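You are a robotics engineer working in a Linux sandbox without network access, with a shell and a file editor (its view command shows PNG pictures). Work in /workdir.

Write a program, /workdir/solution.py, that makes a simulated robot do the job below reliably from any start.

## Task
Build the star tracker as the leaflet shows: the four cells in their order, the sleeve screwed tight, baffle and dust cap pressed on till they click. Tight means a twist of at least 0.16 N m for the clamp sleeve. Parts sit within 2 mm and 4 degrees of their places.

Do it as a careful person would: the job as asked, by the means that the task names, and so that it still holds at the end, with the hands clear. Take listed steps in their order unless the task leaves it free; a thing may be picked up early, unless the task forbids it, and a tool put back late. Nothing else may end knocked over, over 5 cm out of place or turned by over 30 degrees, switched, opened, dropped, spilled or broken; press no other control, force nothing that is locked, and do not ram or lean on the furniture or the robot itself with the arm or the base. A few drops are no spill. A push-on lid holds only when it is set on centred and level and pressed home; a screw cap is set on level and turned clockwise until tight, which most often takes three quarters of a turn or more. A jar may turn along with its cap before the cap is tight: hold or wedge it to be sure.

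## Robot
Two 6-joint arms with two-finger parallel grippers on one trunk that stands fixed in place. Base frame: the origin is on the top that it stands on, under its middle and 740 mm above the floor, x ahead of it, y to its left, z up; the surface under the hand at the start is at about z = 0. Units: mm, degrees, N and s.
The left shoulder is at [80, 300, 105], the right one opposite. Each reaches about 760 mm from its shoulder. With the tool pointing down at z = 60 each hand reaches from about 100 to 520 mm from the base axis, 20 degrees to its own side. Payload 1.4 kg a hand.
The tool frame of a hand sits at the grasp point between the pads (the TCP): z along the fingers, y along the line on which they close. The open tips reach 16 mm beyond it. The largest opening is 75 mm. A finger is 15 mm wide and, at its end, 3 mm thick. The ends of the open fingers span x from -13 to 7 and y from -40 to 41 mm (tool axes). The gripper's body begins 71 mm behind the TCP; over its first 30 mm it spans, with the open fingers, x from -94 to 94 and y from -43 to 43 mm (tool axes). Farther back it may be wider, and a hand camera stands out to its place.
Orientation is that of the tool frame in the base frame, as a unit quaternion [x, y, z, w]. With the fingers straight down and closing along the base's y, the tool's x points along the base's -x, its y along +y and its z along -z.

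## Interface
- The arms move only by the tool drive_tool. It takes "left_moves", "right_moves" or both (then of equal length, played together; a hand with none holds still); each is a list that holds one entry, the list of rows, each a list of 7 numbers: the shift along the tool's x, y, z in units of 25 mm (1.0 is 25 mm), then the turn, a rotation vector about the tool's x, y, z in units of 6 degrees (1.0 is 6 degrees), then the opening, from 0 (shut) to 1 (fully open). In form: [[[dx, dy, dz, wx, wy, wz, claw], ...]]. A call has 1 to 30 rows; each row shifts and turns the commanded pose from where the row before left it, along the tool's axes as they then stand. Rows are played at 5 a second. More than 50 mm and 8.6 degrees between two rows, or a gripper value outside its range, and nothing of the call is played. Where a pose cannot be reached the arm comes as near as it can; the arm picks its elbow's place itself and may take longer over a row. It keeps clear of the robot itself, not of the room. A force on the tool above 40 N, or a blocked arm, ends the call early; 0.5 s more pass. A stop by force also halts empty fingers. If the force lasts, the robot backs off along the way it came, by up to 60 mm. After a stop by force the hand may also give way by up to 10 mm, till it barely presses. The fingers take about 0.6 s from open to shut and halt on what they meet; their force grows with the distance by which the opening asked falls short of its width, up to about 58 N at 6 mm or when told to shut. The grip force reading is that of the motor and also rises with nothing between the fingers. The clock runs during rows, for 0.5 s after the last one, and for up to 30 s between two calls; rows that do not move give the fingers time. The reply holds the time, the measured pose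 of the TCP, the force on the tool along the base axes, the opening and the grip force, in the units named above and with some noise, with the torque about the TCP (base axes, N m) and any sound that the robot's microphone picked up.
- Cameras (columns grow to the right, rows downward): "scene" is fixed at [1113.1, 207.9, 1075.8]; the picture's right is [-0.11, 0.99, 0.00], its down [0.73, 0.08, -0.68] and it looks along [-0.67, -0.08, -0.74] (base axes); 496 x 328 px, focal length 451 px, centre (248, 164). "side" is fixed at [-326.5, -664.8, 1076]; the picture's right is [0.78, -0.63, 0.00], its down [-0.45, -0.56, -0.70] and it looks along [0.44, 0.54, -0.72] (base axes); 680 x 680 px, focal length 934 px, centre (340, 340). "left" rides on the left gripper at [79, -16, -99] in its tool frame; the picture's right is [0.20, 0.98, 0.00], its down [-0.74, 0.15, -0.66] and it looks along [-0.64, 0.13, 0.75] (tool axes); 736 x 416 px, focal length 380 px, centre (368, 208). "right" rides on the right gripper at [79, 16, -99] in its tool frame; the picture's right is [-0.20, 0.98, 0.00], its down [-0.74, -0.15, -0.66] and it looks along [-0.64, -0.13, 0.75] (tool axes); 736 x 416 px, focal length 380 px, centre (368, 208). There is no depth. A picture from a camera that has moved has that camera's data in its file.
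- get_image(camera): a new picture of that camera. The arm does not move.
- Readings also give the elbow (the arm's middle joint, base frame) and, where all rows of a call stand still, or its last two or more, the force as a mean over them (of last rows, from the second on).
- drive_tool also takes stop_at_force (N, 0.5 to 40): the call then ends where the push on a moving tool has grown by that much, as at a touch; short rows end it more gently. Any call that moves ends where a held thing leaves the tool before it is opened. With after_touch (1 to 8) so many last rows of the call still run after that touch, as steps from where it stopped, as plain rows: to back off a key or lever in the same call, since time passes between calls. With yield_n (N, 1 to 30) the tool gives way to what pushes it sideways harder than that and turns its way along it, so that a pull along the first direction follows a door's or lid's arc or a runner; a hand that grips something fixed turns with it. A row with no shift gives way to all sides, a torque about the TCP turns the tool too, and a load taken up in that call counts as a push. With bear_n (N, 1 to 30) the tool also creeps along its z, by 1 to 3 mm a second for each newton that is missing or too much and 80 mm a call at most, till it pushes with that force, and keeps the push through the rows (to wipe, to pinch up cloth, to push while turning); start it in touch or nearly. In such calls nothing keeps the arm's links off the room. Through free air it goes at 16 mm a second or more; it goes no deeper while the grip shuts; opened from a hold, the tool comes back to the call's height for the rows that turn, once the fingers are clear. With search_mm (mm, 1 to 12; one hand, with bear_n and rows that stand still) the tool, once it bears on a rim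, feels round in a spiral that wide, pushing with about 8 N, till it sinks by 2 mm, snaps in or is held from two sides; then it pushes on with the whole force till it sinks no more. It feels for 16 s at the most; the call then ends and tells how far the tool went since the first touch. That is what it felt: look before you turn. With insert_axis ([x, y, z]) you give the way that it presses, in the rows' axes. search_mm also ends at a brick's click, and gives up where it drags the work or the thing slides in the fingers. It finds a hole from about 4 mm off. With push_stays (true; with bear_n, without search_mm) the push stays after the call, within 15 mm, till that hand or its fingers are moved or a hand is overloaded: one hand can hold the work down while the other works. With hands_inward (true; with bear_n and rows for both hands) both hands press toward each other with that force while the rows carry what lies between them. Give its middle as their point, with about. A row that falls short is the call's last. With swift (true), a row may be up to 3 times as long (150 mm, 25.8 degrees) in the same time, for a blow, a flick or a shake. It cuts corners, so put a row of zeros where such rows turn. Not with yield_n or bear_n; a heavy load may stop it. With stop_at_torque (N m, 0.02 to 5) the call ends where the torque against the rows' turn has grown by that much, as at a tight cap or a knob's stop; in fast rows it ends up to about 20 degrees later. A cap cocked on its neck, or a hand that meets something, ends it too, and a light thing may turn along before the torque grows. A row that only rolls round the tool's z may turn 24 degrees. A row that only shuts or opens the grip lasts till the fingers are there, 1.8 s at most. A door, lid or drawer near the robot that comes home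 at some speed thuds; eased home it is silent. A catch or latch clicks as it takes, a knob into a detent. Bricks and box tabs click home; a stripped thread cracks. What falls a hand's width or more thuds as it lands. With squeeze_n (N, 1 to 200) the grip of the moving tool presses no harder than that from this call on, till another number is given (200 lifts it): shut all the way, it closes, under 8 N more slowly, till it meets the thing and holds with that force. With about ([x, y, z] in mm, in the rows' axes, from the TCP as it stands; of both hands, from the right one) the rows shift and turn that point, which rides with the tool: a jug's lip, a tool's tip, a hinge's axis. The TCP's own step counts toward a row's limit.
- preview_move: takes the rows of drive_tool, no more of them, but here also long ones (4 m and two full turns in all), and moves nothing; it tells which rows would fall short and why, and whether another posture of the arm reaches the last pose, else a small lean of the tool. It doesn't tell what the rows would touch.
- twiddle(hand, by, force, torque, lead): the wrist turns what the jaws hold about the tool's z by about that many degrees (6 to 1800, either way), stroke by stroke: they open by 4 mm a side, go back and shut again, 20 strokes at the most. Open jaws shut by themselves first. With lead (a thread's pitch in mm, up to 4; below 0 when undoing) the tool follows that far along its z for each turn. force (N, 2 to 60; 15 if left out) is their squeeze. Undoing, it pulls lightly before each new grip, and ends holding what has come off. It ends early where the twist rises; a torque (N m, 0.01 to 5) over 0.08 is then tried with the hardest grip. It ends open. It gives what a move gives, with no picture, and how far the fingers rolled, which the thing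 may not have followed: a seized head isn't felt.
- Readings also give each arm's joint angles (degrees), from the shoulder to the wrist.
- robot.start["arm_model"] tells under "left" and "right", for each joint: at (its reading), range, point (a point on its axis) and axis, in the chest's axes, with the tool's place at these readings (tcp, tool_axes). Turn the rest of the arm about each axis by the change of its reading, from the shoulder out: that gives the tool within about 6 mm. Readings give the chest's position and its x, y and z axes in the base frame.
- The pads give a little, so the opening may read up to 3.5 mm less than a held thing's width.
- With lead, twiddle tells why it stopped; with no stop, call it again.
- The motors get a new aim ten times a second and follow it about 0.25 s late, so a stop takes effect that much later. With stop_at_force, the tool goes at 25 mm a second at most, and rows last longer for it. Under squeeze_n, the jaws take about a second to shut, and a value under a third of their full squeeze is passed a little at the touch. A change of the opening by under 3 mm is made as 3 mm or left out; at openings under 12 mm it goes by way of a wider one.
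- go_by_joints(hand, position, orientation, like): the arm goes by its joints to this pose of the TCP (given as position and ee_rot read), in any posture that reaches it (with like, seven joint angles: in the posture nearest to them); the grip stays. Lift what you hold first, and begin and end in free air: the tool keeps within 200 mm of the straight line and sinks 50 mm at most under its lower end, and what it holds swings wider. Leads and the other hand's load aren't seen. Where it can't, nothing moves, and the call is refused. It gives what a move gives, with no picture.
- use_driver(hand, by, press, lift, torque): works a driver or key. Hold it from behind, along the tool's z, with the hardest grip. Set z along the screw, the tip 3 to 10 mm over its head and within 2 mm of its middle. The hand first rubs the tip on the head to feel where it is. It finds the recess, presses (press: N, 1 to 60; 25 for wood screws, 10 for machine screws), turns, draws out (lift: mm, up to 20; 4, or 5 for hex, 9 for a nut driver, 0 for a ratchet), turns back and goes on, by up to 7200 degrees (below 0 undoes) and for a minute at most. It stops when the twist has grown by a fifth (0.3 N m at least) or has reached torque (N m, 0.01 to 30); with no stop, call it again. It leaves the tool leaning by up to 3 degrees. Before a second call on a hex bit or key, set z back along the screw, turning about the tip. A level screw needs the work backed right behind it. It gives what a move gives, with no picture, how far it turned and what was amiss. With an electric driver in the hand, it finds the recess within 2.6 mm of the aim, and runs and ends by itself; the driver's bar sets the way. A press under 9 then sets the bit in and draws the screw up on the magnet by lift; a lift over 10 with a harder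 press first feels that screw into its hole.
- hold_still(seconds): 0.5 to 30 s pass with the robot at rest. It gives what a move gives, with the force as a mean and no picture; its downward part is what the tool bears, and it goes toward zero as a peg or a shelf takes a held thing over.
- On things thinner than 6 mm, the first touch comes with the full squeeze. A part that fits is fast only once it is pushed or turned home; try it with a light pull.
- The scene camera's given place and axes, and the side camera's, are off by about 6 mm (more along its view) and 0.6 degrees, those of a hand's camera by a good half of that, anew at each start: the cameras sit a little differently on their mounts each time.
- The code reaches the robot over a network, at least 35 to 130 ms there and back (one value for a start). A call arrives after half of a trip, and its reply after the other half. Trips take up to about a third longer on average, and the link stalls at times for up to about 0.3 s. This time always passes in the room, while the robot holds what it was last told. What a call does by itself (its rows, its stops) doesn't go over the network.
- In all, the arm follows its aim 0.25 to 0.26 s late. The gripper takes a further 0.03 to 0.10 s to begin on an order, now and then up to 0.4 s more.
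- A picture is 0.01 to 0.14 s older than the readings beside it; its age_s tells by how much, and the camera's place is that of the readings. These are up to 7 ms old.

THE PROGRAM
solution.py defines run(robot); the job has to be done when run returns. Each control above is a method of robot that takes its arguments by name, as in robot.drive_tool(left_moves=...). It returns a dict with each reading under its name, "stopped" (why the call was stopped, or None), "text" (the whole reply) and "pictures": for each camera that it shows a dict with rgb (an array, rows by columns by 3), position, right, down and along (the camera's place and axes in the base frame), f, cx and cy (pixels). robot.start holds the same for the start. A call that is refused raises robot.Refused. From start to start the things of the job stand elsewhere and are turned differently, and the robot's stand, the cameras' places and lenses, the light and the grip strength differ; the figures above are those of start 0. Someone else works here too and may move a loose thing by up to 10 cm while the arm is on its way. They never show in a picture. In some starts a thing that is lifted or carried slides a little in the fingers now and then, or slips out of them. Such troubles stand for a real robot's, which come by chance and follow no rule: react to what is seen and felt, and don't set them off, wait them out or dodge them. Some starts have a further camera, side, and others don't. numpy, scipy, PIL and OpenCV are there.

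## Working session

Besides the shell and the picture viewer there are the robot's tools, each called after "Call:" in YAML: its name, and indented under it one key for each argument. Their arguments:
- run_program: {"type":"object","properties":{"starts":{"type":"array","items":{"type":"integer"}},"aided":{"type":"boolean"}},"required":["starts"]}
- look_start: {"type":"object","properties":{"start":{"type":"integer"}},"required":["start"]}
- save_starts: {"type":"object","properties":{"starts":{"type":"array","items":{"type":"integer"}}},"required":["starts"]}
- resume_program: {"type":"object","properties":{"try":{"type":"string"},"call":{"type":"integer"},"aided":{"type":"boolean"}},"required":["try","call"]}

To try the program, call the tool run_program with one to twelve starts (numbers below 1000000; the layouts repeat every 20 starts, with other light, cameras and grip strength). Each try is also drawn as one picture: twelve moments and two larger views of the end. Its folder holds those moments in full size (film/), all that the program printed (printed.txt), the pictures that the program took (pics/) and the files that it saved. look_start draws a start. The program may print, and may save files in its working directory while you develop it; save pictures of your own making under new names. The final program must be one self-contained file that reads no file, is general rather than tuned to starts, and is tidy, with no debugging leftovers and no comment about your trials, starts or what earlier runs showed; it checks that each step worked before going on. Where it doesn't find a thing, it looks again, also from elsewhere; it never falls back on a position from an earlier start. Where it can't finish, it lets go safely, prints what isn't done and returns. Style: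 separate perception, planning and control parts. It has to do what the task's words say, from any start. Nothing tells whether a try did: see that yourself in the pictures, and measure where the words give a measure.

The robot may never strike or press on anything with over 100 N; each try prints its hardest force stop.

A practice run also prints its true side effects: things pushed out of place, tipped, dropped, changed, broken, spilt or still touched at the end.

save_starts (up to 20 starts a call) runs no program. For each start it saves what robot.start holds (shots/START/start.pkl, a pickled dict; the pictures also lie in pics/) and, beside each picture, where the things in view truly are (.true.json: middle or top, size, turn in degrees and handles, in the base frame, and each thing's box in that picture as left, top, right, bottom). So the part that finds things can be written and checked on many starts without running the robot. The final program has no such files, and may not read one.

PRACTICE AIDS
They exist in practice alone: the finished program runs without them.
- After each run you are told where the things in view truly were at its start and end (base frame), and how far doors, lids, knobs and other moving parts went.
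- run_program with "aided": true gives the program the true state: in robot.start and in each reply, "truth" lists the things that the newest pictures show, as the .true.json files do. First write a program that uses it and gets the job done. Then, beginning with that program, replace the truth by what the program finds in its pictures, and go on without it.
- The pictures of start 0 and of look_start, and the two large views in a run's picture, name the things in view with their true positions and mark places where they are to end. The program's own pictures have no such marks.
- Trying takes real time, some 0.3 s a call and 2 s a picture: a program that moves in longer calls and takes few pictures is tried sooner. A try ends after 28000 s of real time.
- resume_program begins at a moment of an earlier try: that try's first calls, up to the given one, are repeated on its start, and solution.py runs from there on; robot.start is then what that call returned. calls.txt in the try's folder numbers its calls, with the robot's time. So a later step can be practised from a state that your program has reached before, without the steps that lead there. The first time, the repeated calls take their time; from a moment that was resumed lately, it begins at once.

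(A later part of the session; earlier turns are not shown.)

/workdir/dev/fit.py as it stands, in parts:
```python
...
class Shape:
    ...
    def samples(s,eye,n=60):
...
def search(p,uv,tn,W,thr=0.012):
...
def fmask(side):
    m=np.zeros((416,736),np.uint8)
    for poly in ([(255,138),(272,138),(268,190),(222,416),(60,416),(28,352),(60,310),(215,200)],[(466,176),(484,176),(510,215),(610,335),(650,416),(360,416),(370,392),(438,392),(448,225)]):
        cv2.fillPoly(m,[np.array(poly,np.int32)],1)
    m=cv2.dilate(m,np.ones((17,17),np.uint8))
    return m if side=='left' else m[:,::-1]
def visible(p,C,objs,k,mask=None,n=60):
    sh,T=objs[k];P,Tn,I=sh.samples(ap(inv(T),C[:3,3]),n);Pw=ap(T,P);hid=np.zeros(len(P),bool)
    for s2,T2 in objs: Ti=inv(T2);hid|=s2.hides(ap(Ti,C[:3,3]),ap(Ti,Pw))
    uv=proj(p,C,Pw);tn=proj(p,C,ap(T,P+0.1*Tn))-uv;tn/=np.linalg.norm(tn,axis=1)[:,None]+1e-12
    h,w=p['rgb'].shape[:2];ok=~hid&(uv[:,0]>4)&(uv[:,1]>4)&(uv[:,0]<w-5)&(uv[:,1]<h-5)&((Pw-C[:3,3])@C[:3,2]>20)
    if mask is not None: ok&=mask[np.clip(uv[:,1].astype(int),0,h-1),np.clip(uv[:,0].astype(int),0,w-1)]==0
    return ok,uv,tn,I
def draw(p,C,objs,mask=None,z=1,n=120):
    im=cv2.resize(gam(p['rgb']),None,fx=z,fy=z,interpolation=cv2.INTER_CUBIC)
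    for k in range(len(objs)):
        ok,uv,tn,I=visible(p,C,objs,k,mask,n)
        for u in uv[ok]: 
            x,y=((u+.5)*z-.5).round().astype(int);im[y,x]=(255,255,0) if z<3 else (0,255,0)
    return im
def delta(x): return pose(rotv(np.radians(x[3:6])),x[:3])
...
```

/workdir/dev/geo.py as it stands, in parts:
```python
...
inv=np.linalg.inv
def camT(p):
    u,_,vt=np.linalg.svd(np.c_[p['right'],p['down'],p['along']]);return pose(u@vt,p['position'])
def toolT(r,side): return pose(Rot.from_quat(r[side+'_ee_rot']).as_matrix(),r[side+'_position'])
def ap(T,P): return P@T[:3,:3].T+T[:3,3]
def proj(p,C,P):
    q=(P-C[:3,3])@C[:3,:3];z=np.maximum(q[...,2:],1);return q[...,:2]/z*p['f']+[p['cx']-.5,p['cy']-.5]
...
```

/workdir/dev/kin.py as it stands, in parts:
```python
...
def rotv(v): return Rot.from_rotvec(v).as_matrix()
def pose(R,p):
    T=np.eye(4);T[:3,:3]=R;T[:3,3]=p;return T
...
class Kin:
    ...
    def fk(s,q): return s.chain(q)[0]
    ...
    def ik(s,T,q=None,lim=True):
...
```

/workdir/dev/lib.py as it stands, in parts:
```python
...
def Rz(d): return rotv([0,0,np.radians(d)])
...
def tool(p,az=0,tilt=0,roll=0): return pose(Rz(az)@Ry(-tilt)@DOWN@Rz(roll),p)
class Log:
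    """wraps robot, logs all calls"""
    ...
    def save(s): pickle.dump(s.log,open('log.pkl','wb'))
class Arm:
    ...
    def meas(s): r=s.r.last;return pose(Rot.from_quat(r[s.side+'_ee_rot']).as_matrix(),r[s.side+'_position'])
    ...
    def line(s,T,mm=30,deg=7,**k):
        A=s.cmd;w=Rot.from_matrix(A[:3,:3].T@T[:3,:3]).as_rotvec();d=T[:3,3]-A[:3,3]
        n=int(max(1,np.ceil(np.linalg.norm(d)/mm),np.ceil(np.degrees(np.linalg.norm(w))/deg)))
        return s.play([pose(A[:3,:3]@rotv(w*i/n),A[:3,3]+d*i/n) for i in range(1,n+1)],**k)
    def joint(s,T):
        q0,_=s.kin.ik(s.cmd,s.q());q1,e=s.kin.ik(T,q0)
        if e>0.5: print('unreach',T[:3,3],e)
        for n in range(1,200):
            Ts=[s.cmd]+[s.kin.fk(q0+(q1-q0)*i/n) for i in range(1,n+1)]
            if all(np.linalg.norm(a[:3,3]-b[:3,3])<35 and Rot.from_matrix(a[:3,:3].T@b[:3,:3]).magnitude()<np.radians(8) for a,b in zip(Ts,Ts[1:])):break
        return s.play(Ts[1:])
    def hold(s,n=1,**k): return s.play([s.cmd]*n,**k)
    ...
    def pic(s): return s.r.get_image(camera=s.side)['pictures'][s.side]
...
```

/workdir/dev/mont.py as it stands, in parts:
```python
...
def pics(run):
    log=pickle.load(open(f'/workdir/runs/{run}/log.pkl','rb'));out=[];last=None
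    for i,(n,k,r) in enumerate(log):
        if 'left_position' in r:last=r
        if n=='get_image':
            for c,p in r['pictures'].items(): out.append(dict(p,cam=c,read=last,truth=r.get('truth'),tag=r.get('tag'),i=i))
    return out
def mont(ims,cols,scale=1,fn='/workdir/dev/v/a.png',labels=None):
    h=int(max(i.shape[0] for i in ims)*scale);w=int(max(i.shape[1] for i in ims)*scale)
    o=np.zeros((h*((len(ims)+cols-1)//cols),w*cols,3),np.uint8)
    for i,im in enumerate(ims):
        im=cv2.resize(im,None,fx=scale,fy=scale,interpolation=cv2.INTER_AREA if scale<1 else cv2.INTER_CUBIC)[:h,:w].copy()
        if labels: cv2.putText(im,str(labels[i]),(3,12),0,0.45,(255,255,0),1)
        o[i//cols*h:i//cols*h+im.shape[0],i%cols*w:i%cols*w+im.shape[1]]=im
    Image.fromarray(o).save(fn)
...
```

View /workdir/dev/v/a.png

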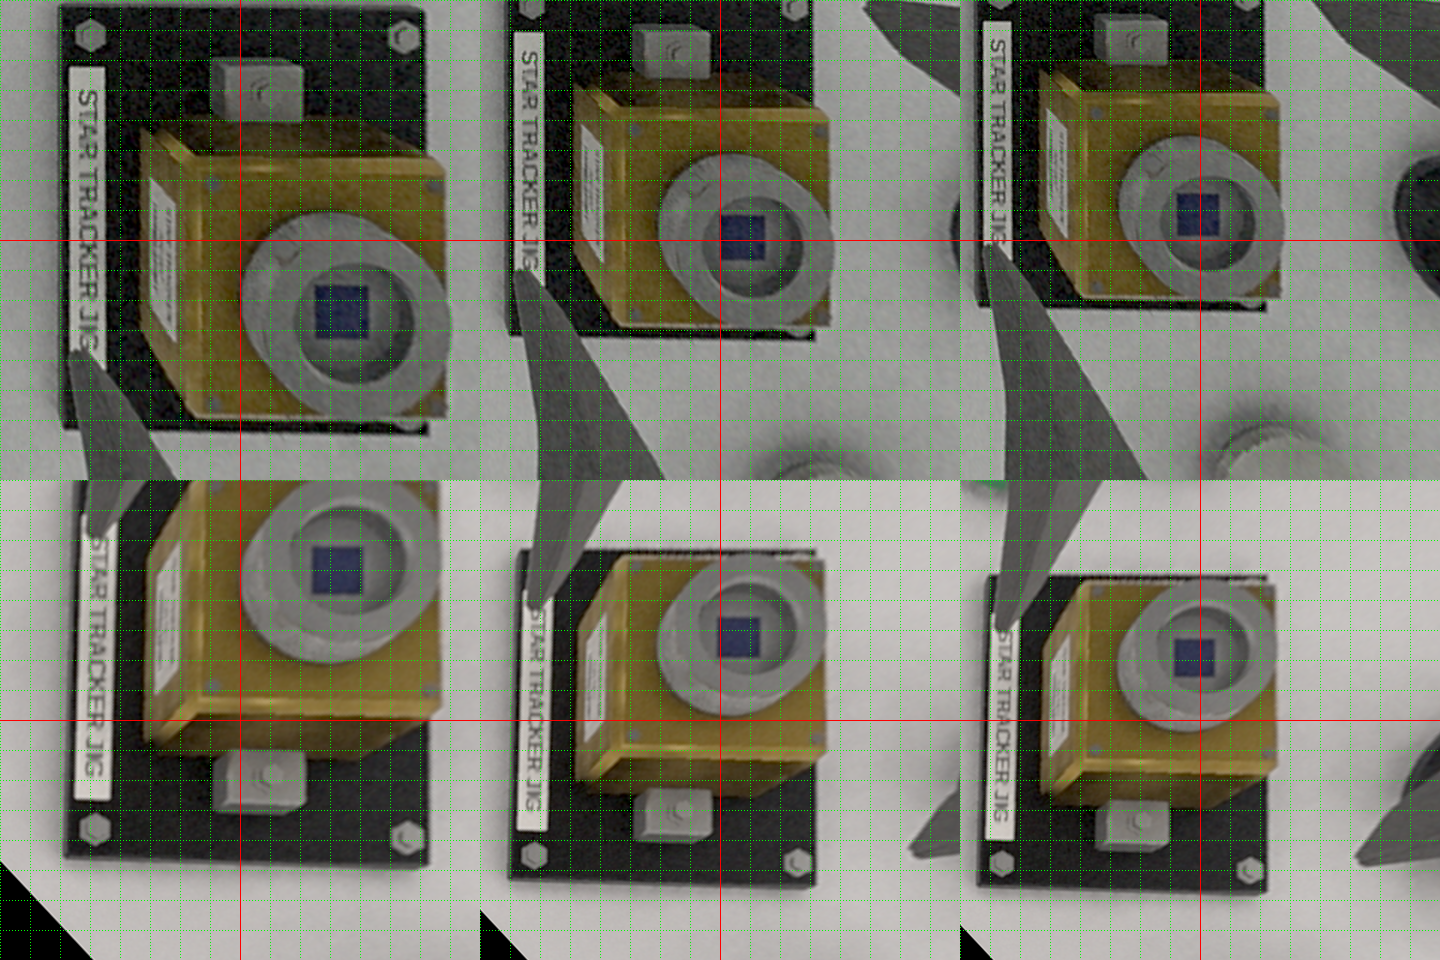

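```bash
cd /workdir; cat > dev/ba.py <<'E'
import sys;sys.path.insert(0,'/workdir/dev')
from fit import *
def rect(x0,x1,y0,y1,z,m): c=[(x0,y0,z),(x1,y0,z),(x1,y1,z),(x0,y1,z)];return [(c[i],c[(i+1)%4],m) for i in range(4)]
def dot(x,y,z,r,n=8): c=[(x+r*np.cos(t),y+r*np.sin(t),z) for t in np.arange(n+1)*2*np.pi/n];return [(c[i],c[i+1],1) for i in range(n)]
G0=dict(px=60,py=70,pz=6,hz=48,hh=35,ch=2,sx=30,sr=2,mR=23,mz=60,mr=15,mc=1,fz=54,se=7,l0=-57,l1=-45,ly=50,cR=22.5,cs=5,cr=15,cc=1,bR=29,bz=56,br=26,bs=8,kR=29,kz=11,kr=14,kt=23,f=380.3,cx=368,cy=208)
def jig(g,fine=True):
    px,py,pz,hz,h,ch=g['px'],g['py'],g['pz'],g['hz'],g['hh'],g['ch']
    segs=rect(-px,px,-py,py,pz,16)+rect(-px,px,-py,py,0,16)+rect(-h,h,-h,h,hz-ch,12)+rect(-g['se'],g['se'],-g['se'],g['se'],g['fz'],5)+rect(g['l0'],g['l1'],-g['ly'],g['ly'],pz,8)
    cs=[(g['mR'],g['mz']),(g['mR'],hz),(g['mr'],g['mz']-g['mc'])]
    if fine:
        segs+=rect(-h+ch,h-ch,-h+ch,h-ch,hz,12)
        for a in(-1,1):
            for b in(-1,1): segs+=dot(a*g['sx'],b*g['sx'],hz,g['sr'])
        cs+=[(g['mr']+g['mc'],g['mz'])]
    return Shape([(g['mr']+g['mc'],g['mR'],hz,g['mz']),(g['mr'],g['mR'],hz,g['mz']-g['mc'])],cs,[(g['mR'],hz,g['mz'],4)],segs,[((-px,-py,-1),(px,py,pz)),((-h,-h,0),(h,h,hz-ch)),((-h+ch,-h+ch,0),(h-ch,h-ch,hz)),((-13,-50,0),(13,50,20))])
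def cell(g,h): return Shape([(g['cr']+g['cc'],g['cR'],g['cs'],h)],[(g['cR'],h),(g['cR'],g['cs'])],[(g['cR'],g['cs'],h,4)])
def shapes(g): return {'jig':jig(g),'filter cell':cell(g,17),'thick lens cell':cell(g,25),'thin lens cell':cell(g,20),'aperture cell':cell(g,16),
  'light baffle':Shape([(g['br'],g['bR'],g['bs'],g['bz'])],[(g['bR'],g['bz']),(g['br'],g['bz']-1)],[(g['bR'],g['bs']+4,g['bz'],8)]),
  'dust cap':Shape([(0,g['kR'],g['kz']-3,g['kz']),(0,g['kr'],g['kz'],g['kt'])],[(g['kR'],g['kz']),(g['kr'],g['kt'])])}
def match(p,C,objs,W,thr=0.02):
    D=[];m=fmask(p['cam'])
    for k,(sh,T) in enumerate(objs):
        ok,uv,tn,I=visible(p,C,objs,k,m)
        if ok.sum()<5:continue
        off,g,s,nn=search(p,uv[ok],tn[ok],W,thr);D.append((k,np.where(ok)[0][g],(uv[ok]+off[:,None]*nn)[g],nn[g],I[ok][g]))
    return D
def campose(p,C,objs,Ws,C0=None):
    C0=C if C0 is None else C0
    for W in Ws:
        D=match(p,C,objs,W)
        if not D:return C,0,9
        Pw=np.vstack([ap(objs[k][1],objs[k][0].samples(ap(inv(objs[k][1]),C[:3,3]))[0][i]) for k,i,*_ in D]);U=np.vstack([d[2] for d in D]);N=np.vstack([d[3] for d in D])
        r=least_squares(lambda x:np.r_[((proj(p,C@delta(x),Pw)-U)*N).sum(1),x[:3]/3,x[3:]],np.zeros(6),loss='cauchy',f_scale=W/4);C=C@delta(r.x)
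    return C,len(U),np.median(np.abs(r.fun))
def sensor(p,C,c):
    im=cv2.GaussianBlur(p['rgb'],(0,0),1.5).astype(float);m=((im[...,2]>1.8*im[...,0])&(im[...,2]>1.7*im[...,1])&(im[...,2]>20)).astype(np.uint8)
    n,l,st,ce=cv2.connectedComponentsWithStats(m);u=proj(p,C,c);cand=[ce[i] for i in range(1,n) if st[i,4]>60 and np.linalg.norm(ce[i]-u)<60]
    return min(cand,key=lambda a:np.linalg.norm(a-u)) if cand else None
if __name__=='__main__':
    P=pics('004_start8');g=dict(G0);S=shapes(g);names=list(S)
    pos={t['name']:np.array(t['centre'][:2]+[0.]) for t in P[0]['truth']};pos['jig']=np.array([281,19,-1.]);pos0={k:v.copy() for k,v in pos.items()}
    TT=lambda v:pose(Rz(v[2]),[v[0],v[1],0])
    objs=[(S[n],TT(pos[n])) for n in names];V=[]
    for i,p in enumerate(P):
        C=camT(p);u=sensor(p,C,np.array([281,19,54.]))
        if u is None:continue
        x=least_squares(lambda x:np.r_[proj(p,C@delta(x),np.array([281,19,54.]))-u,x[:3]/8,x[3:]/2],np.zeros(6)).x;C=C@delta(x)
        C,n,e=campose(p,C,objs,(16,12,10,8,6,5,4,3));print(i,n,round(e,2),end='; ');V.append([i,C])
    keys=[k for k in g if k not in('cx','cy','cR','cr','cc')]
    for W in(4,3,3,2,2,1.5,1.5):
        S=shapes(g);objs=[(S[n],TT(pos[n])) for n in names];M=[match(dict(P[i],f=g['f']),C,objs,W) for i,C in V]
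        def res(x,only=None):
            gg=dict(g);gg.update(zip(keys,x[:len(keys)]));S=shapes(gg);o=len(keys);ps=x[o:o+3*len(names)].reshape(-1,3);o+=3*len(names);out=[]
            for j,((i,C),D) in enumerate(zip(V,M)):
                C=C@delta(x[o+6*j:o+6*j+6]);p=dict(f=gg['f'],cx=gg['cx'],cy=gg['cy'])
                for k,idx,U,N,I in D:
                    T=TT(ps[k]);out.append(((proj(p,C,ap(T,S[names[k]].samples(ap(inv(T),C[:3,3]))[0][idx]))-U)*N).sum(1))
            return np.r_[np.concatenate(out),((ps[1:]-[pos0[n] for n in names[1:]])*5).ravel(),(x[:len(keys)]-[G0[k] for k in keys])*.3]
        x=np.r_[[g[k] for k in keys],np.ravel([pos[n] for n in names]),np.zeros(6*len(V))];ng=len(keys)+3*len(names)
        rows=np.concatenate([np.full(sum(len(d[1]) for d in D),j) for j,D in enumerate(M)])
        r0=res(x);Jm=np.zeros((len(r0),len(x)))
        for a in range(ng): d=np.zeros(len(x));d[a]=1e-3;Jm[:,a]=(res(x+d)-r0)/1e-3
        for a in range(6): d=np.zeros(len(x));d[ng+a::6]=1e-3;Jm[np.arange(len(rows)),ng+6*rows+a]=((res(x+d)-r0)/1e-3)[:len(rows)]
        dx=np.zeros(len(x))
        for it in range(8):
            w=1/(1+((r0+Jm@dx)/(W/4))**2);w[len(rows):]=1;dx=-np.linalg.solve(Jm.T@(Jm*w[:,None])+1e-3*np.eye(len(x)),Jm.T@(w*r0))
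        x=x+dx;g.update(zip(keys,x[:len(keys)]));pos.update(zip(names,x[len(keys):ng].reshape(-1,3)))
        for j,v in enumerate(V): v[1]=v[1]@delta(x[ng+6*j:ng+6*j+6])
        print(W,np.median(np.abs(res(x*np.r_[np.ones(ng),np.zeros(6*len(V))]))),{k:round(float(v),2) for k,v in g.items()} if W<2 else '',pos['jig'])
    pickle.dump((g,pos,V),open('/workdir/dev/ba8.pkl','wb'))
    S=shapes(g);objs=[(S[n],TT(pos[n])) for n in names];Cs=dict(V)
    mont([draw(dict(P[i],f=g['f']),Cs[i],objs,fmask(P[i]['cam']),2)[:600,300:1150] for i in(7,10,14,25,27,31)],2)
    for i,C in V:
        p=P[i];Tr=toolT(p['read'],p['cam']);X=inv(Tr)@camT(p);Tt=C@inv(X);E=inv(Tr)@Tt
        print(i,p['tag'],'tool axes',E[:3,3].round(1),np.degrees(Rot.from_matrix(E[:3,:3]).as_rotvec()).round(2),'world',(Tt[:3,3]-Tr[:3,3]).round(1))
E
time python3 dev/ba.py
```

```text
3 710 0.65; 4 580 0.54; 5 715 0.58; 6 672 0.69; 7 609 0.83; 8 477 0.79; 9 454 0.97; 10 406 0.65; 11 544 0.6; 12 493 0.73; 13 506 0.84; 14 345 0.54; 20 226 0.98; 22 660 0.74; 23 655 0.81; 24 590 0.86; 25 498 0.73; 26 479 0.78; 27 535 0.81; 28 465 0.82; 29 659 0.73; 30 540 0.87; 31 484 0.76; 4 0.48117456684382837  [ 2.80353191e+02  1.96569680e+01 -1.63499678e-01]
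3 0.3037667453457182  [ 2.80185666e+02  1.97760684e+01 -1.09133518e-02]
3 0.2827942338840035  [2.80177297e+02 1.97876126e+01 4.86546853e-03]
2 0.23285498338474006  [2.80154644e+02 1.98099612e+01 8.87070460e-04]
2 0.22548847119215104  [2.80154597e+02 1.98070084e+01 9.95791546e-04]
1.5 0.20818299043727878 {'px': 59.94, 'py': 69.94, 'pz': 6.85, 'hz': 48.47, 'hh': 36.27, 'ch': 3.2, 'sx': 30.12, 'sr': 2.06, 'mR': 24.14, 'mz': 61.0, 'mr': 15.2, 'mc': 0.02, 'fz': 56.02, 'se': 7.0, 'l0': -57.92, 'l1': -46.06, 'ly': 51.59, 'cR': 22.5, 'cs': 5.8, 'cr': 15.0, 'cc': 1.0, 'bR': 28.91, 'bz': 56.02, 'br': 25.58, 'bs': 8.0, 'kR': 28.83, 'kz': 9.86, 'kr': 13.06, 'kt': 23.74, 'f': 379.41, 'cx': 368.0, 'cy': 208.0} [ 2.80134875e+02  1.98111327e+01 -2.13226588e-03]
1.5 0.20344776508126372 {'px': 59.95, 'py': 69.96, 'pz': 6.79, 'hz': 48.46, 'hh': 36.27, 'ch': 3.2, 'sx': 30.12, 'sr': 2.06, 'mR': 24.14, 'mz': 61.0, 'mr': 15.2, 'mc': 0.02, 'fz': 56.02, 'se': 7.0, 'l0': -57.92, 'l1': -46.05, 'ly': 51.69, 'cR': 22.5, 'cs': 5.8, 'cr': 15.0, 'cc': 1.0, 'bR': 28.91, 'bz': 56.01, 'br': 25.58, 'bs': 8.0, 'kR': 28.83, 'kz': 9.86, 'kr': 13.06, 'kt': 23.74, 'f': 379.39, 'cx': 368.0, 'cy': 208.0} [2.80137455e+02 1.98077000e+01 3.41177887e-04]
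3 survey tool axes [5.  2.9 4.3] [-1.48  0.49 -0.88] world [-0.1  5.6 -4.5]
4 survey tool axes [6.5 3.3 5.6] [-1.56  0.99 -0.9 ] world [ 3.1  6.4 -5.8]
5 ('base', 100, 160, 0, 0) tool axes [3.9 1.7 3.8] [-1.51  0.54 -0.61] world [-1.  4. -4.]
6 ('base', 60, 140, 0, 0) tool axes [4.4 1.5 3.5] [-1.47  0.83 -0.57] world [-1.5  4.4 -3.5]
7 ('base', 30, 130, 0, 0) tool axes [4.4 1.4 3.9] [-1.45  0.76 -0.55] world [-1.6  4.3 -3.9]
8 ('base', 0, 120, 0, 0) tool axes [3.1 1.2 4.4] [-1.44  0.56 -0.55] world [-0.9  3.1 -4.6]
9 ('base', 0, 90, 0, 0) tool axes [4.5 1.7 3.7] [-1.47  0.82 -0.58] world [-1.4  4.5 -3.8]
10 ('base', 0, 90, 0, 45) tool axes [8.  0.8 4.8] [-0.36  1.67 -0.92] world [ 1.5  7.9 -4.7]
11 ('base', 0, 90, 0, 90) tool axes [ 8.3 -4.   5.1] [ 1.06  1.34 -0.94] world [ 3.8  8.4 -5.2]
12 ('base', 0, 90, 0, -45) tool axes [1.  1.6 4.8] [-1.69 -0.4  -0.47] world [-0.6  1.5 -4.9]
13 ('base', 0, 90, 0, -90) tool axes [-0.9  1.   6.1] [-1.33 -1.55 -0.46] world [-0.   1.3 -6.1]
14 ('base', 0, 90, 20, 0) tool axes [6.2 3.8 5.1] [-1.44  1.03 -0.71] world [ 0.2  5.6 -6.9]
20 survey tool axes [ 19.1 -13.1 -18.3] [2.67 4.9  5.19] world [  2.3 -23.4  17.9]
22 ('base', 100, 160, 0, 0) tool axes [-3.8  7.2 -1.2] [ 2.01 -1.96 -2.01] world [-3.6  7.2  1.5]
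23 ('base', 60, 140, 0, 0) tool axes [-3.   6.8 -0.9] [ 2.09 -1.74 -2.04] world [-3.8  6.4  1. ]
24 ('base', 30, 130, 0, 0) tool axes [-3.3  7.9 -0.9] [ 2.1  -1.78 -2.03] world [-4.4  7.3  1.1]
25 ('base', 0, 120, 0, 0) tool axes [-4.1  8.1 -0.6] [ 2.01 -1.84 -2.04] world [-4.2  8.   0.9]
26 ('base', 0, 90, 0, 0) tool axes [-3.   7.3 -0.6] [ 2.11 -1.64 -2.07] world [-4.1  6.7  0.8]
27 ('base', 0, 90, 0, 45) tool axes [2.4 8.  1. ] [ 0.8  -2.59 -2.22] world [-3.9  7.5 -0.9]
28 ('base', 0, 90, 0, 90) tool axes [6.9 5.  0. ] [-1.2  -2.3  -2.27] world [-2.9  8.   0. ]
29 ('base', 0, 90, 0, -45) tool axes [-6.   0.4 -1.4] [ 2.8  -0.13 -1.74] world [-1.3  5.8  1.6]
30 ('base', 0, 90, 0, -90) tool axes [-3.7 -3.9 -1.5] [ 1.87  1.81 -1.73] world [-0.5  5.3  1.4]
31 ('base', 0, 90, 20, 0) tool axes [-2.2  7.6 -0.9] [ 1.94 -1.48 -2.44] world [-5.2  5.7  1.7]
real	0m20.765s
user	0m22.110s
sys	0m0.209s
```

View /workdir/dev/v/a.png

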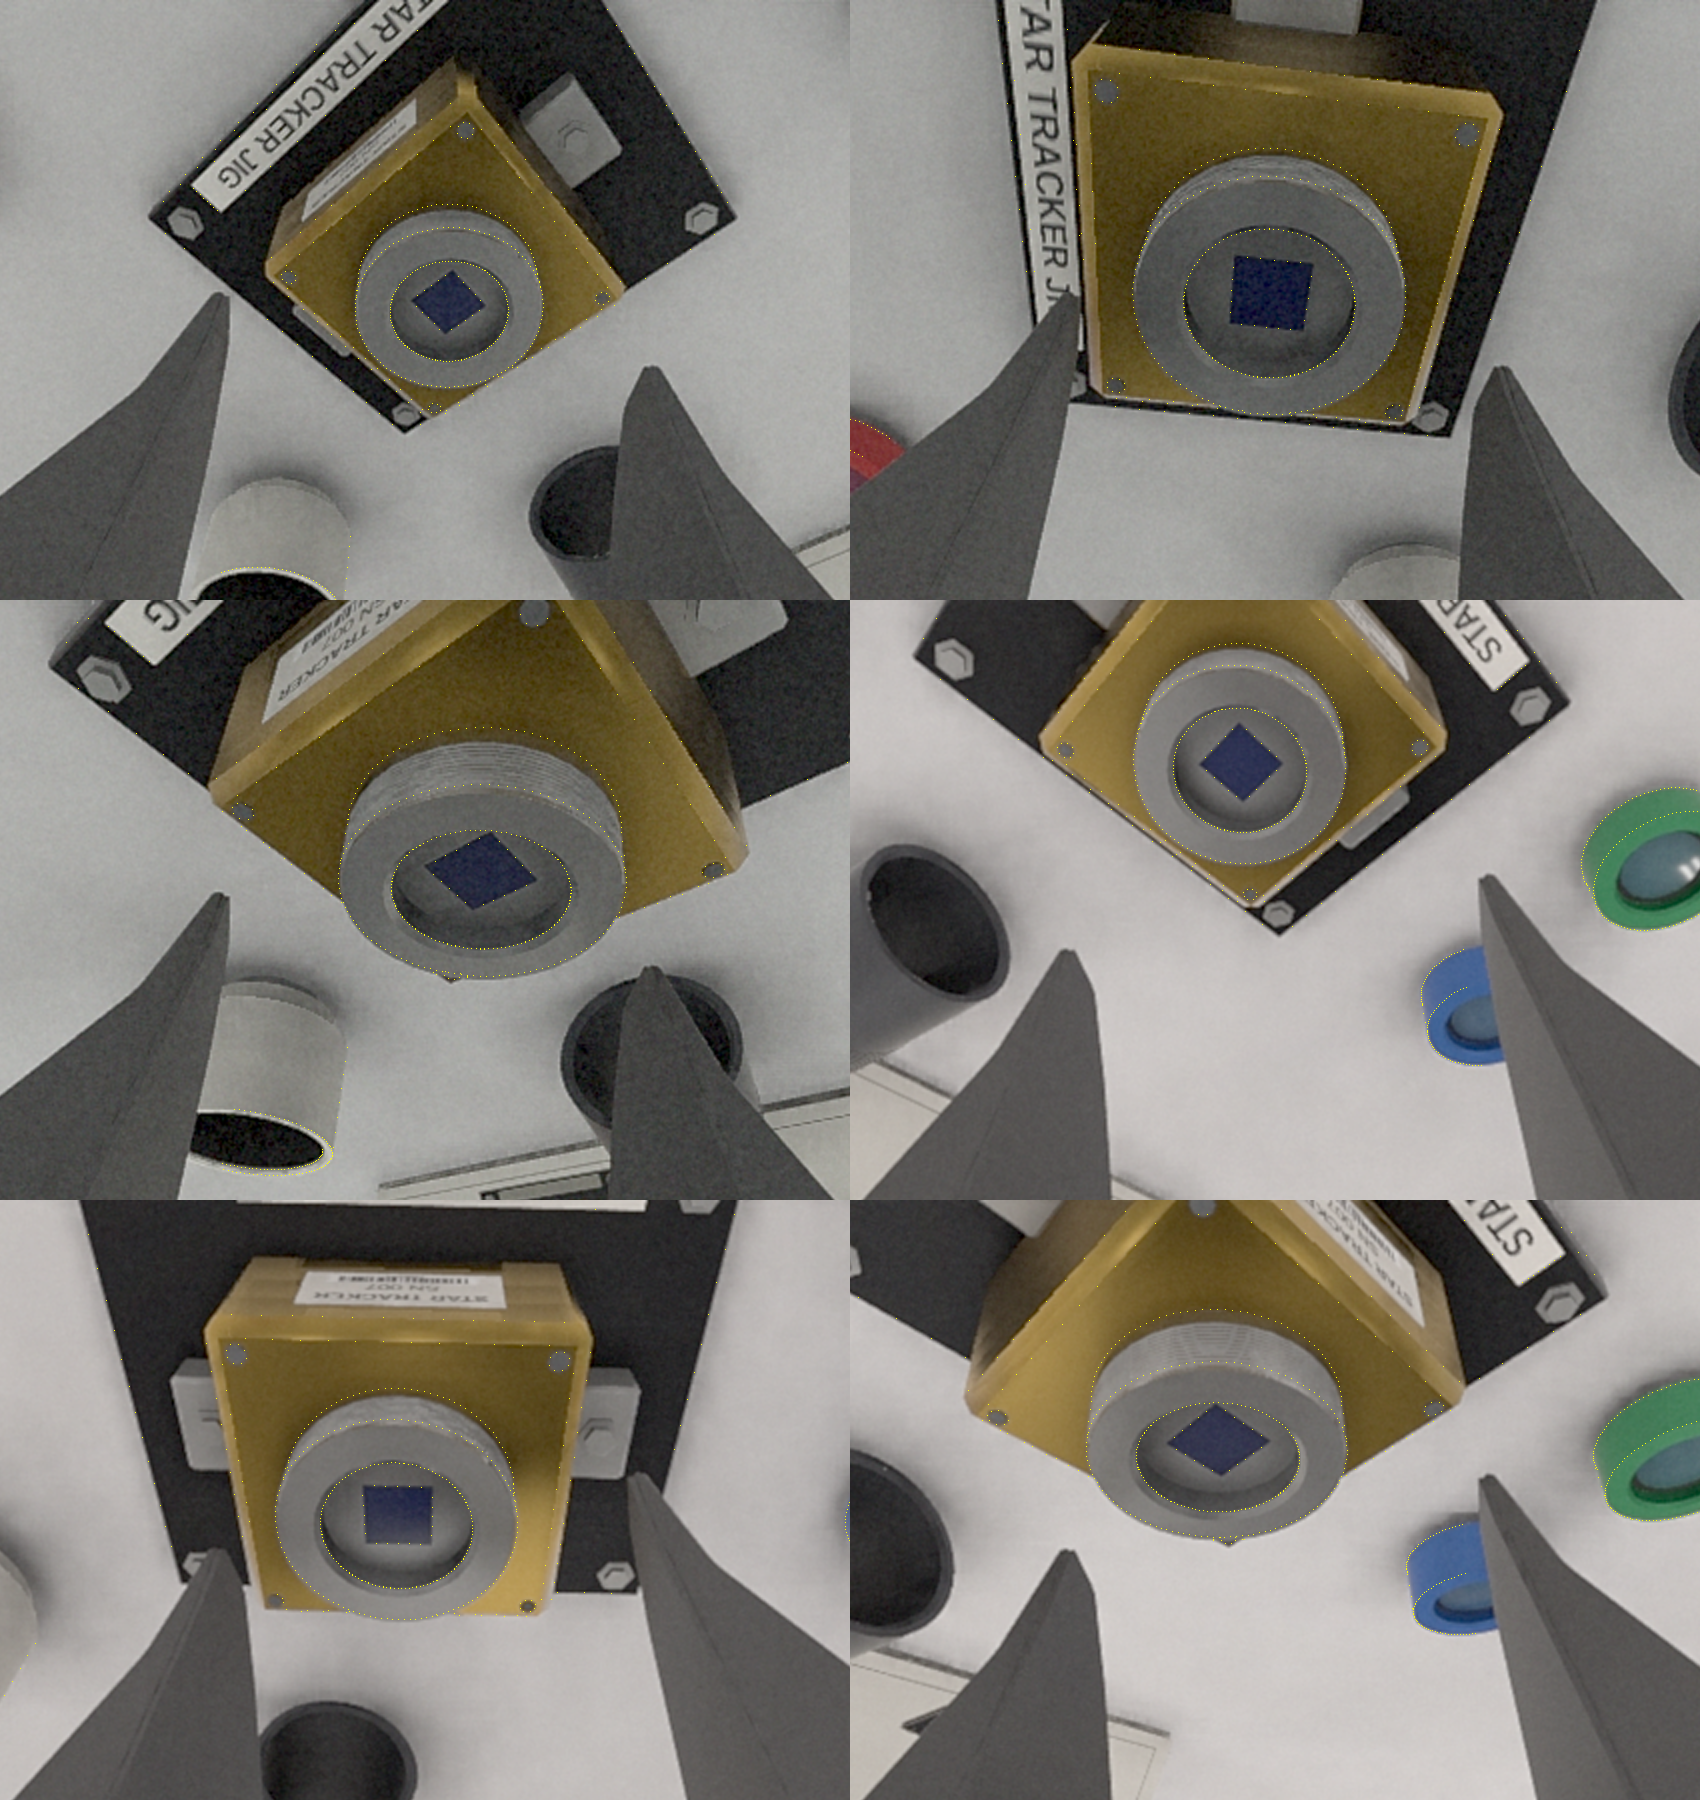

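```bash
cd /workdir; cat > dev/t6.py <<'E'
import sys;sys.path.insert(0,'dev')
from ba import *
P=pics('004_start8');g,pos,V=pickle.load(open('dev/ba8.pkl','rb'))
st=pickle.load(open('shots/8/start.pkl','rb'));cal={}
for side in('left','right'):
    k=Kin(st['arm_model'][side]);D=[]
    for i,C in V:
        p=P[i]
        if p['cam']!=side or i==20:continue
        q=np.array(p['read'][side+'_joint angles'])[J];Tr=toolT(p['read'],side);D.append((q,Tr,C,camT(p)))
        E=inv(k.fk(q))@Tr
        if i%4==0:print(i,q,'fk vs read',E[:3,3].round(1),np.degrees(Rot.from_matrix(E[:3,:3]).as_rotvec()).round(2))
    X=np.mean([inv(d[1])@d[3] for d in D],0);u,_,vt=np.linalg.svd(X[:3,:3]);X[:3,:3]=u@vt;print(X[:3].round(4).tolist())
    def res(x):
        o=[]
        for q,Tr,C,Cr in D:
            q,_=k.ik(Cr@inv(X),q,False)
            E=inv(k.fk(q+x[:6])@delta(x[6:])@X)@C;o.append(np.r_[E[:3,3],np.degrees(Rot.from_matrix(E[:3,:3]).as_rotvec())*4])
        return np.r_[np.ravel(o),x[:6]/4,x[6:9]/5,x[9:]/.6]
    r=least_squares(res,np.zeros(12));print(side,r.x.round(2));print((r.fun[:-12].reshape(-1,6)/[1,1,1,4,4,4]).round(2));cal[side]=(r.x,X)
pickle.dump(cal,open('dev/cal8.pkl','wb'))
E
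python3 dev/t6.py
```

```text
4 [ 89.4 -11.6 108.2  81.8  89.3   1. ] fk vs read [ 0.2 -0.   0.2] [ 0.11 -0.03 -0.02]
8 [53.3 31.1 65.5 81.5 89.4  1. ] fk vs read [ 0.3 -0.2  0.3] [-0.    0.04  0.06]
12 [49.  27.5 77.5 72.6 89.4 40.5] fk vs read [ 0.4 -0.3 -0. ] [-0.04  0.02 -0.01]
[[0.2032, -0.7388, -0.6425, 79.1376], [0.9791, 0.1541, 0.1324, -16.2741], [0.0012, -0.656, 0.7547, -99.5405]]
left [-0.03  0.45 -0.02  0.6   1.43  0.66  2.58 -1.66  2.75  0.01 -0.22  0.  ]
[[ 0.53 -1.37  0.55 -0.27  0.11 -0.16]
 [ 0.9  -2.23  0.69  0.19  0.26 -0.06]
 [-0.62  0.15  0.15 -0.24 -0.03  0.05]
 [-0.62  0.81 -0.58  0.04 -0.04  0.11]
 [-0.67  0.66 -0.44 -0.01 -0.08  0.1 ]
 [-1.16  1.02  0.6  -0.21 -0.12  0.07]
 [-0.59  1.27 -0.64  0.03 -0.03  0.1 ]
 [ 1.07 -0.15  0.26  0.21  0.12 -0.22]
 [ 0.45 -1.35  0.22  0.05 -0.02 -0.36]
 [-1.01  0.98 -0.45 -0.02 -0.19  0.12]
 [ 0.28 -0.35 -0.69 -0.06 -0.04  0.25]
 [ 1.4   0.42  0.33  0.28  0.05 -0.  ]]
24 [55.  29.  64.5 85.5 88.8  1. ] fk vs read [ 0.1 -0.1  0.5] [-0.01  0.1   0.01]
28 [48.8 28.1 78.  75.7 88.7 83.1] fk vs read [-0.2 -0.2  0. ] [0.04 0.02 0.12]
[[-0.2025, -0.7396, -0.6419, 78.4958], [0.9793, -0.1536, -0.132, 16.3564], [-0.0009, -0.6553, 0.7554, -99.3806]]
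right [ 1.69 -0.39  0.82 -2.    1.99 -0.34  1.78  2.07 -2.77  0.2  -0.13 -0.03]
[[ 2.31  0.54 -0.8  -0.24  0.07  0.14]
 [ 0.96  0.22 -0.75 -0.03  0.03  0.06]
 [ 1.09  0.17 -0.43 -0.06  0.    0.05]
 [ 0.31  0.23  0.46 -0.11  0.05  0.08]
 [-0.5   0.09 -0.04  0.08 -0.   -0.  ]
 [-0.9  -0.36  0.61  0.02  0.05 -0.17]
 [-1.27  0.47  0.14  0.05  0.2  -0.09]
 [-1.52 -0.42  0.34 -0.05 -0.32  0.16]
 [-0.3  -1.3   0.52  0.18 -0.14  0.32]
 [-0.12  0.36 -0.19  0.14  0.06 -0.58]]
```

```bash
cd /workdir; cat > dev/t7.py <<'E'
import sys;sys.path.insert(0,'dev')
from ba import *
np.set_printoptions(suppress=True,linewidth=170)
log=pickle.load(open('runs/004_start8/log.pkl','rb'));st=log[0][2]
for side in('left','right'):
    k=Kin(st['arm_model'][side]);A=np.eye(4);D=[]
    for n,a,r in log[1:]:
        if side+'_moves' in a:
            rows=np.array(a[side+'_moves'][0])
            for w in rows: A=A@pose(rotv(np.radians(w[3:6]*6)),w[:3]*25)
            if np.abs(rows[:,:6]).max()<1e-6:
                q=np.array(r[side+'_joint angles'])[J];T,Jm=k.jac(q);tau=Jm.T@np.r_[np.array(r[side+'_mean force'])/1000,r[side+'_moment']];D.append((A,q,tau))
    T0=toolT(st,side)
    def dq(x): return np.array([k.ik(T0@delta(x)@A,q,False)[0]-q for A,q,t in D])
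    tau=np.array([d[2] for d in D])
    def res(x): return np.r_[(dq(x[:6])+tau*x[6:12]-x[12:]).ravel(),x[12:]*1]
    r=least_squares(res,np.r_[np.zeros(6),np.ones(6),np.zeros(6)],diff_step=None,x_scale=1,jac='3-point');x=r.x
    print(side,'cmd0',x[:6].round(2),(T0@delta(x[:6]))[:3].round(3).tolist(),'deg/Nm',x[6:12].round(2),'bias',x[12:].round(2),'rms',r.fun[:-6].reshape(-1,6).std(0).round(2))
    print(np.c_[np.diff([d[1] for d in D],axis=0).round(0),dq(x[:6])[1:].round(2),tau[1:].round(2)])
E
python3 dev/t7.py
```

```text
left cmd0 [-0.42 -1.47  1.93  0.44  0.22  0.2 ] [[-1.0, -0.004, 0.002, 400.44], [-0.005, 1.0, -0.028, 290.195], [-0.002, -0.028, -1.0, 113.602]] deg/Nm [ 0.98 -1.76  0.53 -0.61 -1.32 -0.67] bias [ 0.01 -0.29 -0.   -0.32 -0.09 -0.34] rms [0.3  0.57 0.34 0.85 0.31 0.54]
[[ 30.     0.     0.    -0.    -0.     0.     0.17  -0.02  -0.15   0.7   -0.38   0.23  -0.12   0.15   0.4    0.03   0.22  -0.12]
 [ 30.     0.    -0.     0.    -0.     0.     0.35   0.35  -0.77   0.49   0.31  -0.09  -0.13   0.25   1.01   0.43   0.11  -0.05]
 [ 30.     0.    -1.    -0.     0.     0.     0.1    0.5   -0.9    0.46   0.53  -0.65  -0.08   0.19   0.99   0.48   0.04  -0.03]
 [ 29.     0.    -1.     0.     0.    -0.     0.36   0.13  -0.54   0.42   0.82  -0.99  -0.16   0.23   1.08   0.52   0.05   0.04]
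 [-36.    20.   -20.     0.     0.     0.    -0.4    0.47  -0.51   0.39  -0.26  -0.36  -0.01   0.39   1.45   0.93  -0.03   0.02]
 [  0.     8.    -6.    -0.     0.     0.    -0.42   0.74  -0.88  -1.51  -0.25  -0.38   0.08   0.49   1.49   1.05  -0.04   0.01]
 [ -0.     7.    -8.    -0.     0.     0.    -0.35   0.61  -0.65  -0.9   -0.26  -0.41   0.27   0.74   1.58   1.01  -0.14   0.04]
 [  0.     7.    -9.     0.     0.     0.    -0.37   0.85  -0.87   0.57  -0.26  -0.43   0.16   0.87   1.75   1.18  -0.08   0.03]
 [  0.     0.     5.    -5.     0.     0.    -0.31   0.52   1.08  -1.45  -0.25  -0.37   0.08  -0.57  -0.59  -0.14  -0.08   0.01]
 [  4.    -0.     5.    -2.     0.   -40.     0.46  -1.83   0.49  -0.97  -0.15  -0.8    0.11  -0.58  -1.89  -1.44   0.02  -0.12]
 [  2.    -7.    10.    -3.     0.   -42.     0.56  -1.66   0.65  -1.23  -0.09  -1.2   -0.03  -0.36  -1.6   -1.21   0.12  -0.17]
 [-10.     4.    -8.     1.     0.   122.    -0.44   1.16  -0.84   0.79  -0.36   0.69   0.59   0.73   1.85   1.29  -0.1   -0.23]
 [ -2.    -4.     9.    -1.    -0.    43.    -0.46  -1.49   0.43  -1.08  -0.31   0.68   0.01  -0.43  -1.67  -1.23  -0.13   0.21]
 [  6.    -9.    12.   -22.     0.   -81.     0.39  -1.67   0.97  -1.65  -0.15  -1.03  -0.03  -0.52  -1.77  -1.24  -0.01   0.02]
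 [  0.   -16.    24.   -28.     0.    -0.     0.37  -1.41   1.05  -1.99   0.04  -0.66  -0.27  -0.29  -1.37  -0.89   0.08  -0.01]
 [  0.    13.   -43.    46.    -0.    -0.    -0.03   1.28  -1.45   1.13  -0.13  -0.73  -0.29   0.79   1.81   1.22   0.11  -0.04]]
right cmd0 [-1.7   1.24  1.41  0.13 -0.04 -0.4 ] [[-1.0, -0.001, -0.005, 401.903], [-0.001, 1.0, 0.018, -291.94], [0.005, 0.018, -1.0, 121.109]] deg/Nm [ 0.7  -2.03  0.55 -0.66 -1.02 -0.88] bias [ 0.01 -0.17  0.11 -0.48  0.48 -0.35] rms [0.26 0.61 0.44 0.77 0.27 0.53]
[[  30.      0.      0.      0.     -0.     -1.      0.22   -0.12    0.12    0.17    0.07    0.16   -0.03    0.02   -0.25   -0.37    0.04   -0.08]
 [  30.     -1.      0.      0.     -0.     -0.      0.18    0.74   -0.95   -0.05    0.47    0.12   -0.07    0.06    0.48    0.28    0.06   -0.06]
 [  30.      0.     -0.      0.     -0.     -0.     -0.4     0.75   -1.07   -0.31    0.93   -0.35   -0.01    0.2     1.06    0.57    0.03   -0.07]
 [  28.      0.     -0.      0.      0.     -0.      0.47    0.51   -0.72   -0.5     1.19   -0.89   -0.09    0.26    1.28    0.68    0.01    0.02]
 [ -34.     24.    -26.      0.      0.      1.      0.14    1.04   -0.22    0.11    0.37   -0.72    0.14    0.53    1.5     0.84   -0.09    0.04]
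 [   0.      9.     -7.      0.      0.      0.     -0.11    0.88   -0.17   -1.57    0.37   -0.87    0.1     0.57    1.64    1.24   -0.1     0.03]
 [   0.      8.     -9.      0.      0.      0.     -0.09    0.86   -0.12   -0.4     0.37   -0.95    0.14    0.71    1.71    1.28   -0.11    0.05]
 [   0.      8.    -10.      1.      0.     -0.     -0.17    1.6    -1.73    1.47    0.37   -0.84    0.19    0.95    1.9     1.49   -0.1     0.07]
 [   0.     -0.      6.     -5.      0.      0.     -0.12    0.41    0.98   -1.36    0.37   -0.88   -0.04   -0.6    -0.8    -0.39   -0.      0.04]
 [  -4.     -1.      5.     -2.     -0.     40.     -0.27   -1.88    1.01   -1.44    0.43    0.37   -0.1    -0.61   -1.86   -1.52   -0.11    0.15]
 [  -2.     -8.     12.     -4.      0.     43.     -0.28   -1.79    1.     -1.57    0.4     0.55   -0.06   -0.47   -1.9    -1.54   -0.14    0.25]
 [  10.      4.    -10.      2.      0.   -123.      0.34    1.44   -0.72    0.86    0.42   -0.82   -0.25    0.74    1.84    1.39   -0.08    0.2 ]
 [   2.     -4.     10.     -2.      0.    -42.      0.48   -1.79    1.2    -1.66    0.46   -1.08    0.07   -0.34   -1.48   -1.2     0.06   -0.19]
 [  -6.    -10.     14.    -24.     -0.     82.     -0.31   -1.67    0.98   -1.57    0.76    0.2     0.11   -0.47   -1.85   -1.37   -0.11   -0.04]
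 [  -0.    -16.     25.    -29.      0.      0.     -0.14   -1.26    1.03   -1.84    0.69    0.18   -0.04   -0.38   -1.52   -0.98   -0.02    0.01]
 [  -0.     15.    -46.     47.      0.     -0.     -0.31    1.4    -1.      1.34    0.09    0.12    0.28    0.79    1.76    1.28   -0.1     0.  ]]
```

```bash
cd /workdir; cat > solution.py <<'E'
import sys;sys.path.insert(0,'/workdir/dev')
from lib import *
np.set_printoptions(suppress=True,linewidth=170,precision=2)
def run(robot):
    R=Log(robot);f=open('id.txt','w')
    try:
        L=Arm(R,'left');Rr=Arm(R,'right')
        for A in (L,Rr):
            sg=1 if A is L else -1
            for r,z,tilt in [(180,130,0),(350,110,0),(450,200,40)]:
                T=tool(A.base+[r,0,z],0,tilt) if r<400 else tool(A.base+Rz(-60*sg)@[r,0,z],-60*sg,tilt)
                A.joint(T);q0,_=A.kin.ik(T,A.q())
                def go(d):
                    A.line(A.kin.fk(q0+d),mm=45,deg=8);q,_=A.kin.ik(A.meas(),A.q(),False);print(A.side,r,'cmd',np.round(d[0],2),'lag',(q0+d-q),file=f)
                u=np.array([1,1,-1,1,1,1.])
                for s in [-3,0,3,3,0,-3,-3,-2,-1.5,-1,-.5,-.25,0,.25,.5,.75,1,1.25,1.5]: go(s*u)
            A.joint(tool(A.base+[200,0,160],0))
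        # fingers seen from the other hand
        L.joint(tool([300,90,150],-45,0,0))
        for az,p,tilt in [(45,[260,-60,60],30),(60,[215,-45,80],35)]:
            Rr.joint(tool([p[0],p[1]-40,160],az,tilt));Rr.joint(tool([p[0],p[1],110],az,tilt))
            for roll in (0,-55,35):
                L.joint(tool([300,90,130],-45,0,roll));L.hold();R.tag=('fing',roll);Rr.pic()
        for c in (1,.8,.6,.4,.2,0):
            L.claw=Rr.claw=c;L.hold(4);Rr.hold(4);R.tag=('gap',c);L.pic();Rr.pic()
    finally: R.save()
E
```

```text
(no output)
```

Call:
run_program:
  starts: [8]

```text
start 8: the program ran to its end; ended at 158 s after 169 calls; force stops 0; side effects: none; picture: runs/005_start8/film.png
truly, at the start (base frame, mm): filter cell middle [157.0, -86.0, 9.0], turned -26.0 degrees; thick lens cell middle [305.0, 164.0, 13.0], turned 146.0 degrees; aperture cell middle [67.0, 104.0, 8.0], turned 106.0 degrees; thin lens cell middle [227.0, 153.0, 10.0], turned 166.0 degrees; clamp sleeve middle [437.0, -13.0, 28.0], turned 167.0 degrees; light baffle middle [342.0, -121.0, 28.0], turned -145.0 degrees; dust cap middle [254.0, 371.0, 12.0], turned -12.0 degrees; leaflet middle [608.0, -14.0, 133.0], turned -91.0 degrees
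truly, at the end (base frame, mm): filter cell middle [157.0, -86.0, 9.0], turned -26.0 degrees; thick lens cell middle [305.0, 164.0, 13.0], turned 146.0 degrees; aperture cell middle [67.0, 104.0, 8.0], turned 106.0 degrees; thin lens cell middle [227.0, 153.0, 10.0], turned 166.0 degrees; clamp sleeve middle [437.0, -13.0, 28.0], turned 167.0 degrees; light baffle middle [342.0, -121.0, 28.0], turned -145.0 degrees; dust cap middle [254.0, 371.0, 12.0], turned -12.0 degrees; leaflet middle [608.0, -14.0, 133.0], turned -91.0 degrees
```

```bash
cd /workdir; sed -n '2,38p;97,114p' runs/005_start8/id.txt | cut -c1-80; python3 dev/mont.py 005 "[0,1,2,3,4,5,6,10,16]" 3 0.7
```

```text
left 180 cmd 0.0 lag [ 0.43  0.63 -1.11  1.38  1.16  1.33]
left 180 cmd 3.0 lag [ 0.72  0.82 -1.1   1.74  1.67  1.51]
left 180 cmd 3.0 lag [ 0.67  0.82 -1.05  1.2   1.13  0.98]
left 180 cmd 0.0 lag [-0.46 -1.26  1.05 -1.4  -1.35 -1.16]
left 180 cmd -3.0 lag [-0.36 -1.    1.14 -1.93 -1.58 -1.17]
left 180 cmd -3.0 lag [-0.28 -0.86  0.96 -1.24 -1.08 -0.65]
left 180 cmd -2.0 lag [ 0.42  0.04  0.05 -0.33 -0.21  0.17]
left 180 cmd -1.5 lag [ 0.76  0.47 -0.41  0.1   0.17  0.62]
left 180 cmd -1.0 lag [ 0.6   0.5  -0.91  0.5   0.64  0.81]
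left 180 cmd -0.5 lag [ 0.69  0.74 -0.89  0.87  1.02  0.9 ]
left 180 cmd -0.25 lag [ 0.38  0.59 -0.83  1.12  1.03  0.94]
left 180 cmd 0.0 lag [ 0.44  0.84 -1.08  1.25  1.16  0.89]
left 180 cmd 0.25 lag [ 0.43  0.75 -1.09  1.39  1.17  0.77]
left 180 cmd 0.5 lag [ 0.58  0.79 -0.96  1.24  1.19  0.69]
left 180 cmd 0.75 lag [ 0.63  0.84 -1.14  1.29  1.21  0.75]
left 180 cmd 1.0 lag [ 0.63  0.76 -1.06  1.3   1.34  0.97]
left 180 cmd 1.25 lag [ 0.51  0.52 -0.92  1.19  1.14  0.74]
left 180 cmd 1.5 lag [ 0.68  0.51 -0.95  1.25  1.28  0.79]
left 350 cmd -3.0 lag [-0.09 -2.2   0.97 -1.49 -1.61 -1.36]
left 350 cmd 0.0 lag [ 0.24  0.65 -0.95  1.2   1.27  1.04]
left 350 cmd 3.0 lag [ 0.43  1.05 -0.68  1.44  1.78  1.33]
left 350 cmd 3.0 lag [ 0.4   1.   -0.44  0.76  1.    1.06]
left 350 cmd 0.0 lag [-0.34 -1.74  1.43 -1.65 -1.23 -1.17]
left 350 cmd -3.0 lag [-0.17 -1.74  1.31 -2.05 -1.72 -1.44]
left 350 cmd -3.0 lag [-0.13 -1.77  1.36 -1.75 -1.13 -0.95]
left 350 cmd -2.0 lag [ 0.53 -0.9   0.5  -0.86 -0.25 -0.06]
left 350 cmd -1.5 lag [ 0.55 -0.3  -0.18 -0.28  0.13  0.31]
left 350 cmd -1.0 lag [ 0.53  0.13 -0.54  0.05  0.62  0.86]
left 350 cmd -0.5 lag [ 0.58  0.66 -0.87  0.59  1.01  0.8 ]
left 350 cmd -0.25 lag [ 0.7   0.88 -0.92  0.79  1.26  0.8 ]
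left 350 cmd 0.0 lag [ 0.58  1.03 -0.79  0.89  1.28  1.02]
left 350 cmd 0.25 lag [ 0.41  1.35 -1.06  1.09  1.06  0.86]
left 350 cmd 0.5 lag [ 0.62  1.3  -1.08  1.19  1.3   0.73]
left 350 cmd 0.75 lag [ 0.32  1.24 -0.9   1.22  1.09  0.89]
left 350 cmd 1.0 lag [ 0.62  1.26 -0.94  1.14  1.46  0.84]
left 350 cmd 1.25 lag [ 0.5   1.46 -1.13  1.27  1.25  0.73]
left 350 cmd 1.5 lag [ 0.41  0.89 -0.47  0.73  1.16  0.86]
right 450 cmd 0.0 lag [ 0.2   1.37 -1.67  1.43  1.06  1.03]
right 450 cmd 3.0 lag [ 0.25  1.06 -1.5   2.09  1.55  1.06]
right 450 cmd 3.0 lag [ 0.2   1.02 -1.33  1.45  1.03  0.69]
right 450 cmd 0.0 lag [-0.3  -1.93  0.95 -1.35 -1.51 -1.07]
right 450 cmd -3.0 lag [-0.3  -1.63  1.1  -1.98 -1.88 -1.13]
right 450 cmd -3.0 lag [-0.29 -1.61  1.12 -1.64 -1.2  -0.61]
right 450 cmd -2.0 lag [ 0.33 -0.62  0.14 -0.66 -0.41  0.2 ]
right 450 cmd -1.5 lag [ 0.23 -0.19 -0.3  -0.19 -0.07  0.43]
right 450 cmd -1.0 lag [ 0.33  0.42 -0.95  0.41  0.32  0.74]
right 450 cmd -0.5 lag [ 0.47  0.83 -1.18  0.78  0.84  0.93]
right 450 cmd -0.25 lag [ 0.5   1.12 -1.46  1.14  1.14  0.94]
right 450 cmd 0.0 lag [ 0.45  1.23 -1.41  1.38  0.95  0.94]
right 450 cmd 0.25 lag [ 0.25  1.19 -1.49  1.59  0.76  0.58]
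right 450 cmd 0.5 lag [ 0.33  1.28 -1.49  1.59  0.81  0.57]
right 450 cmd 0.75 lag [ 0.32  1.56 -1.97  1.88  0.79  0.49]
right 450 cmd 1.0 lag [ 0.42  1.21 -1.35  1.51  0.88  0.69]
right 450 cmd 1.25 lag [ 0.44  1.49 -1.75  1.86  0.93  0.63]
right 450 cmd 1.5 lag [ 0.53  1.42 -1.92  2.02  0.98  0.72]
```

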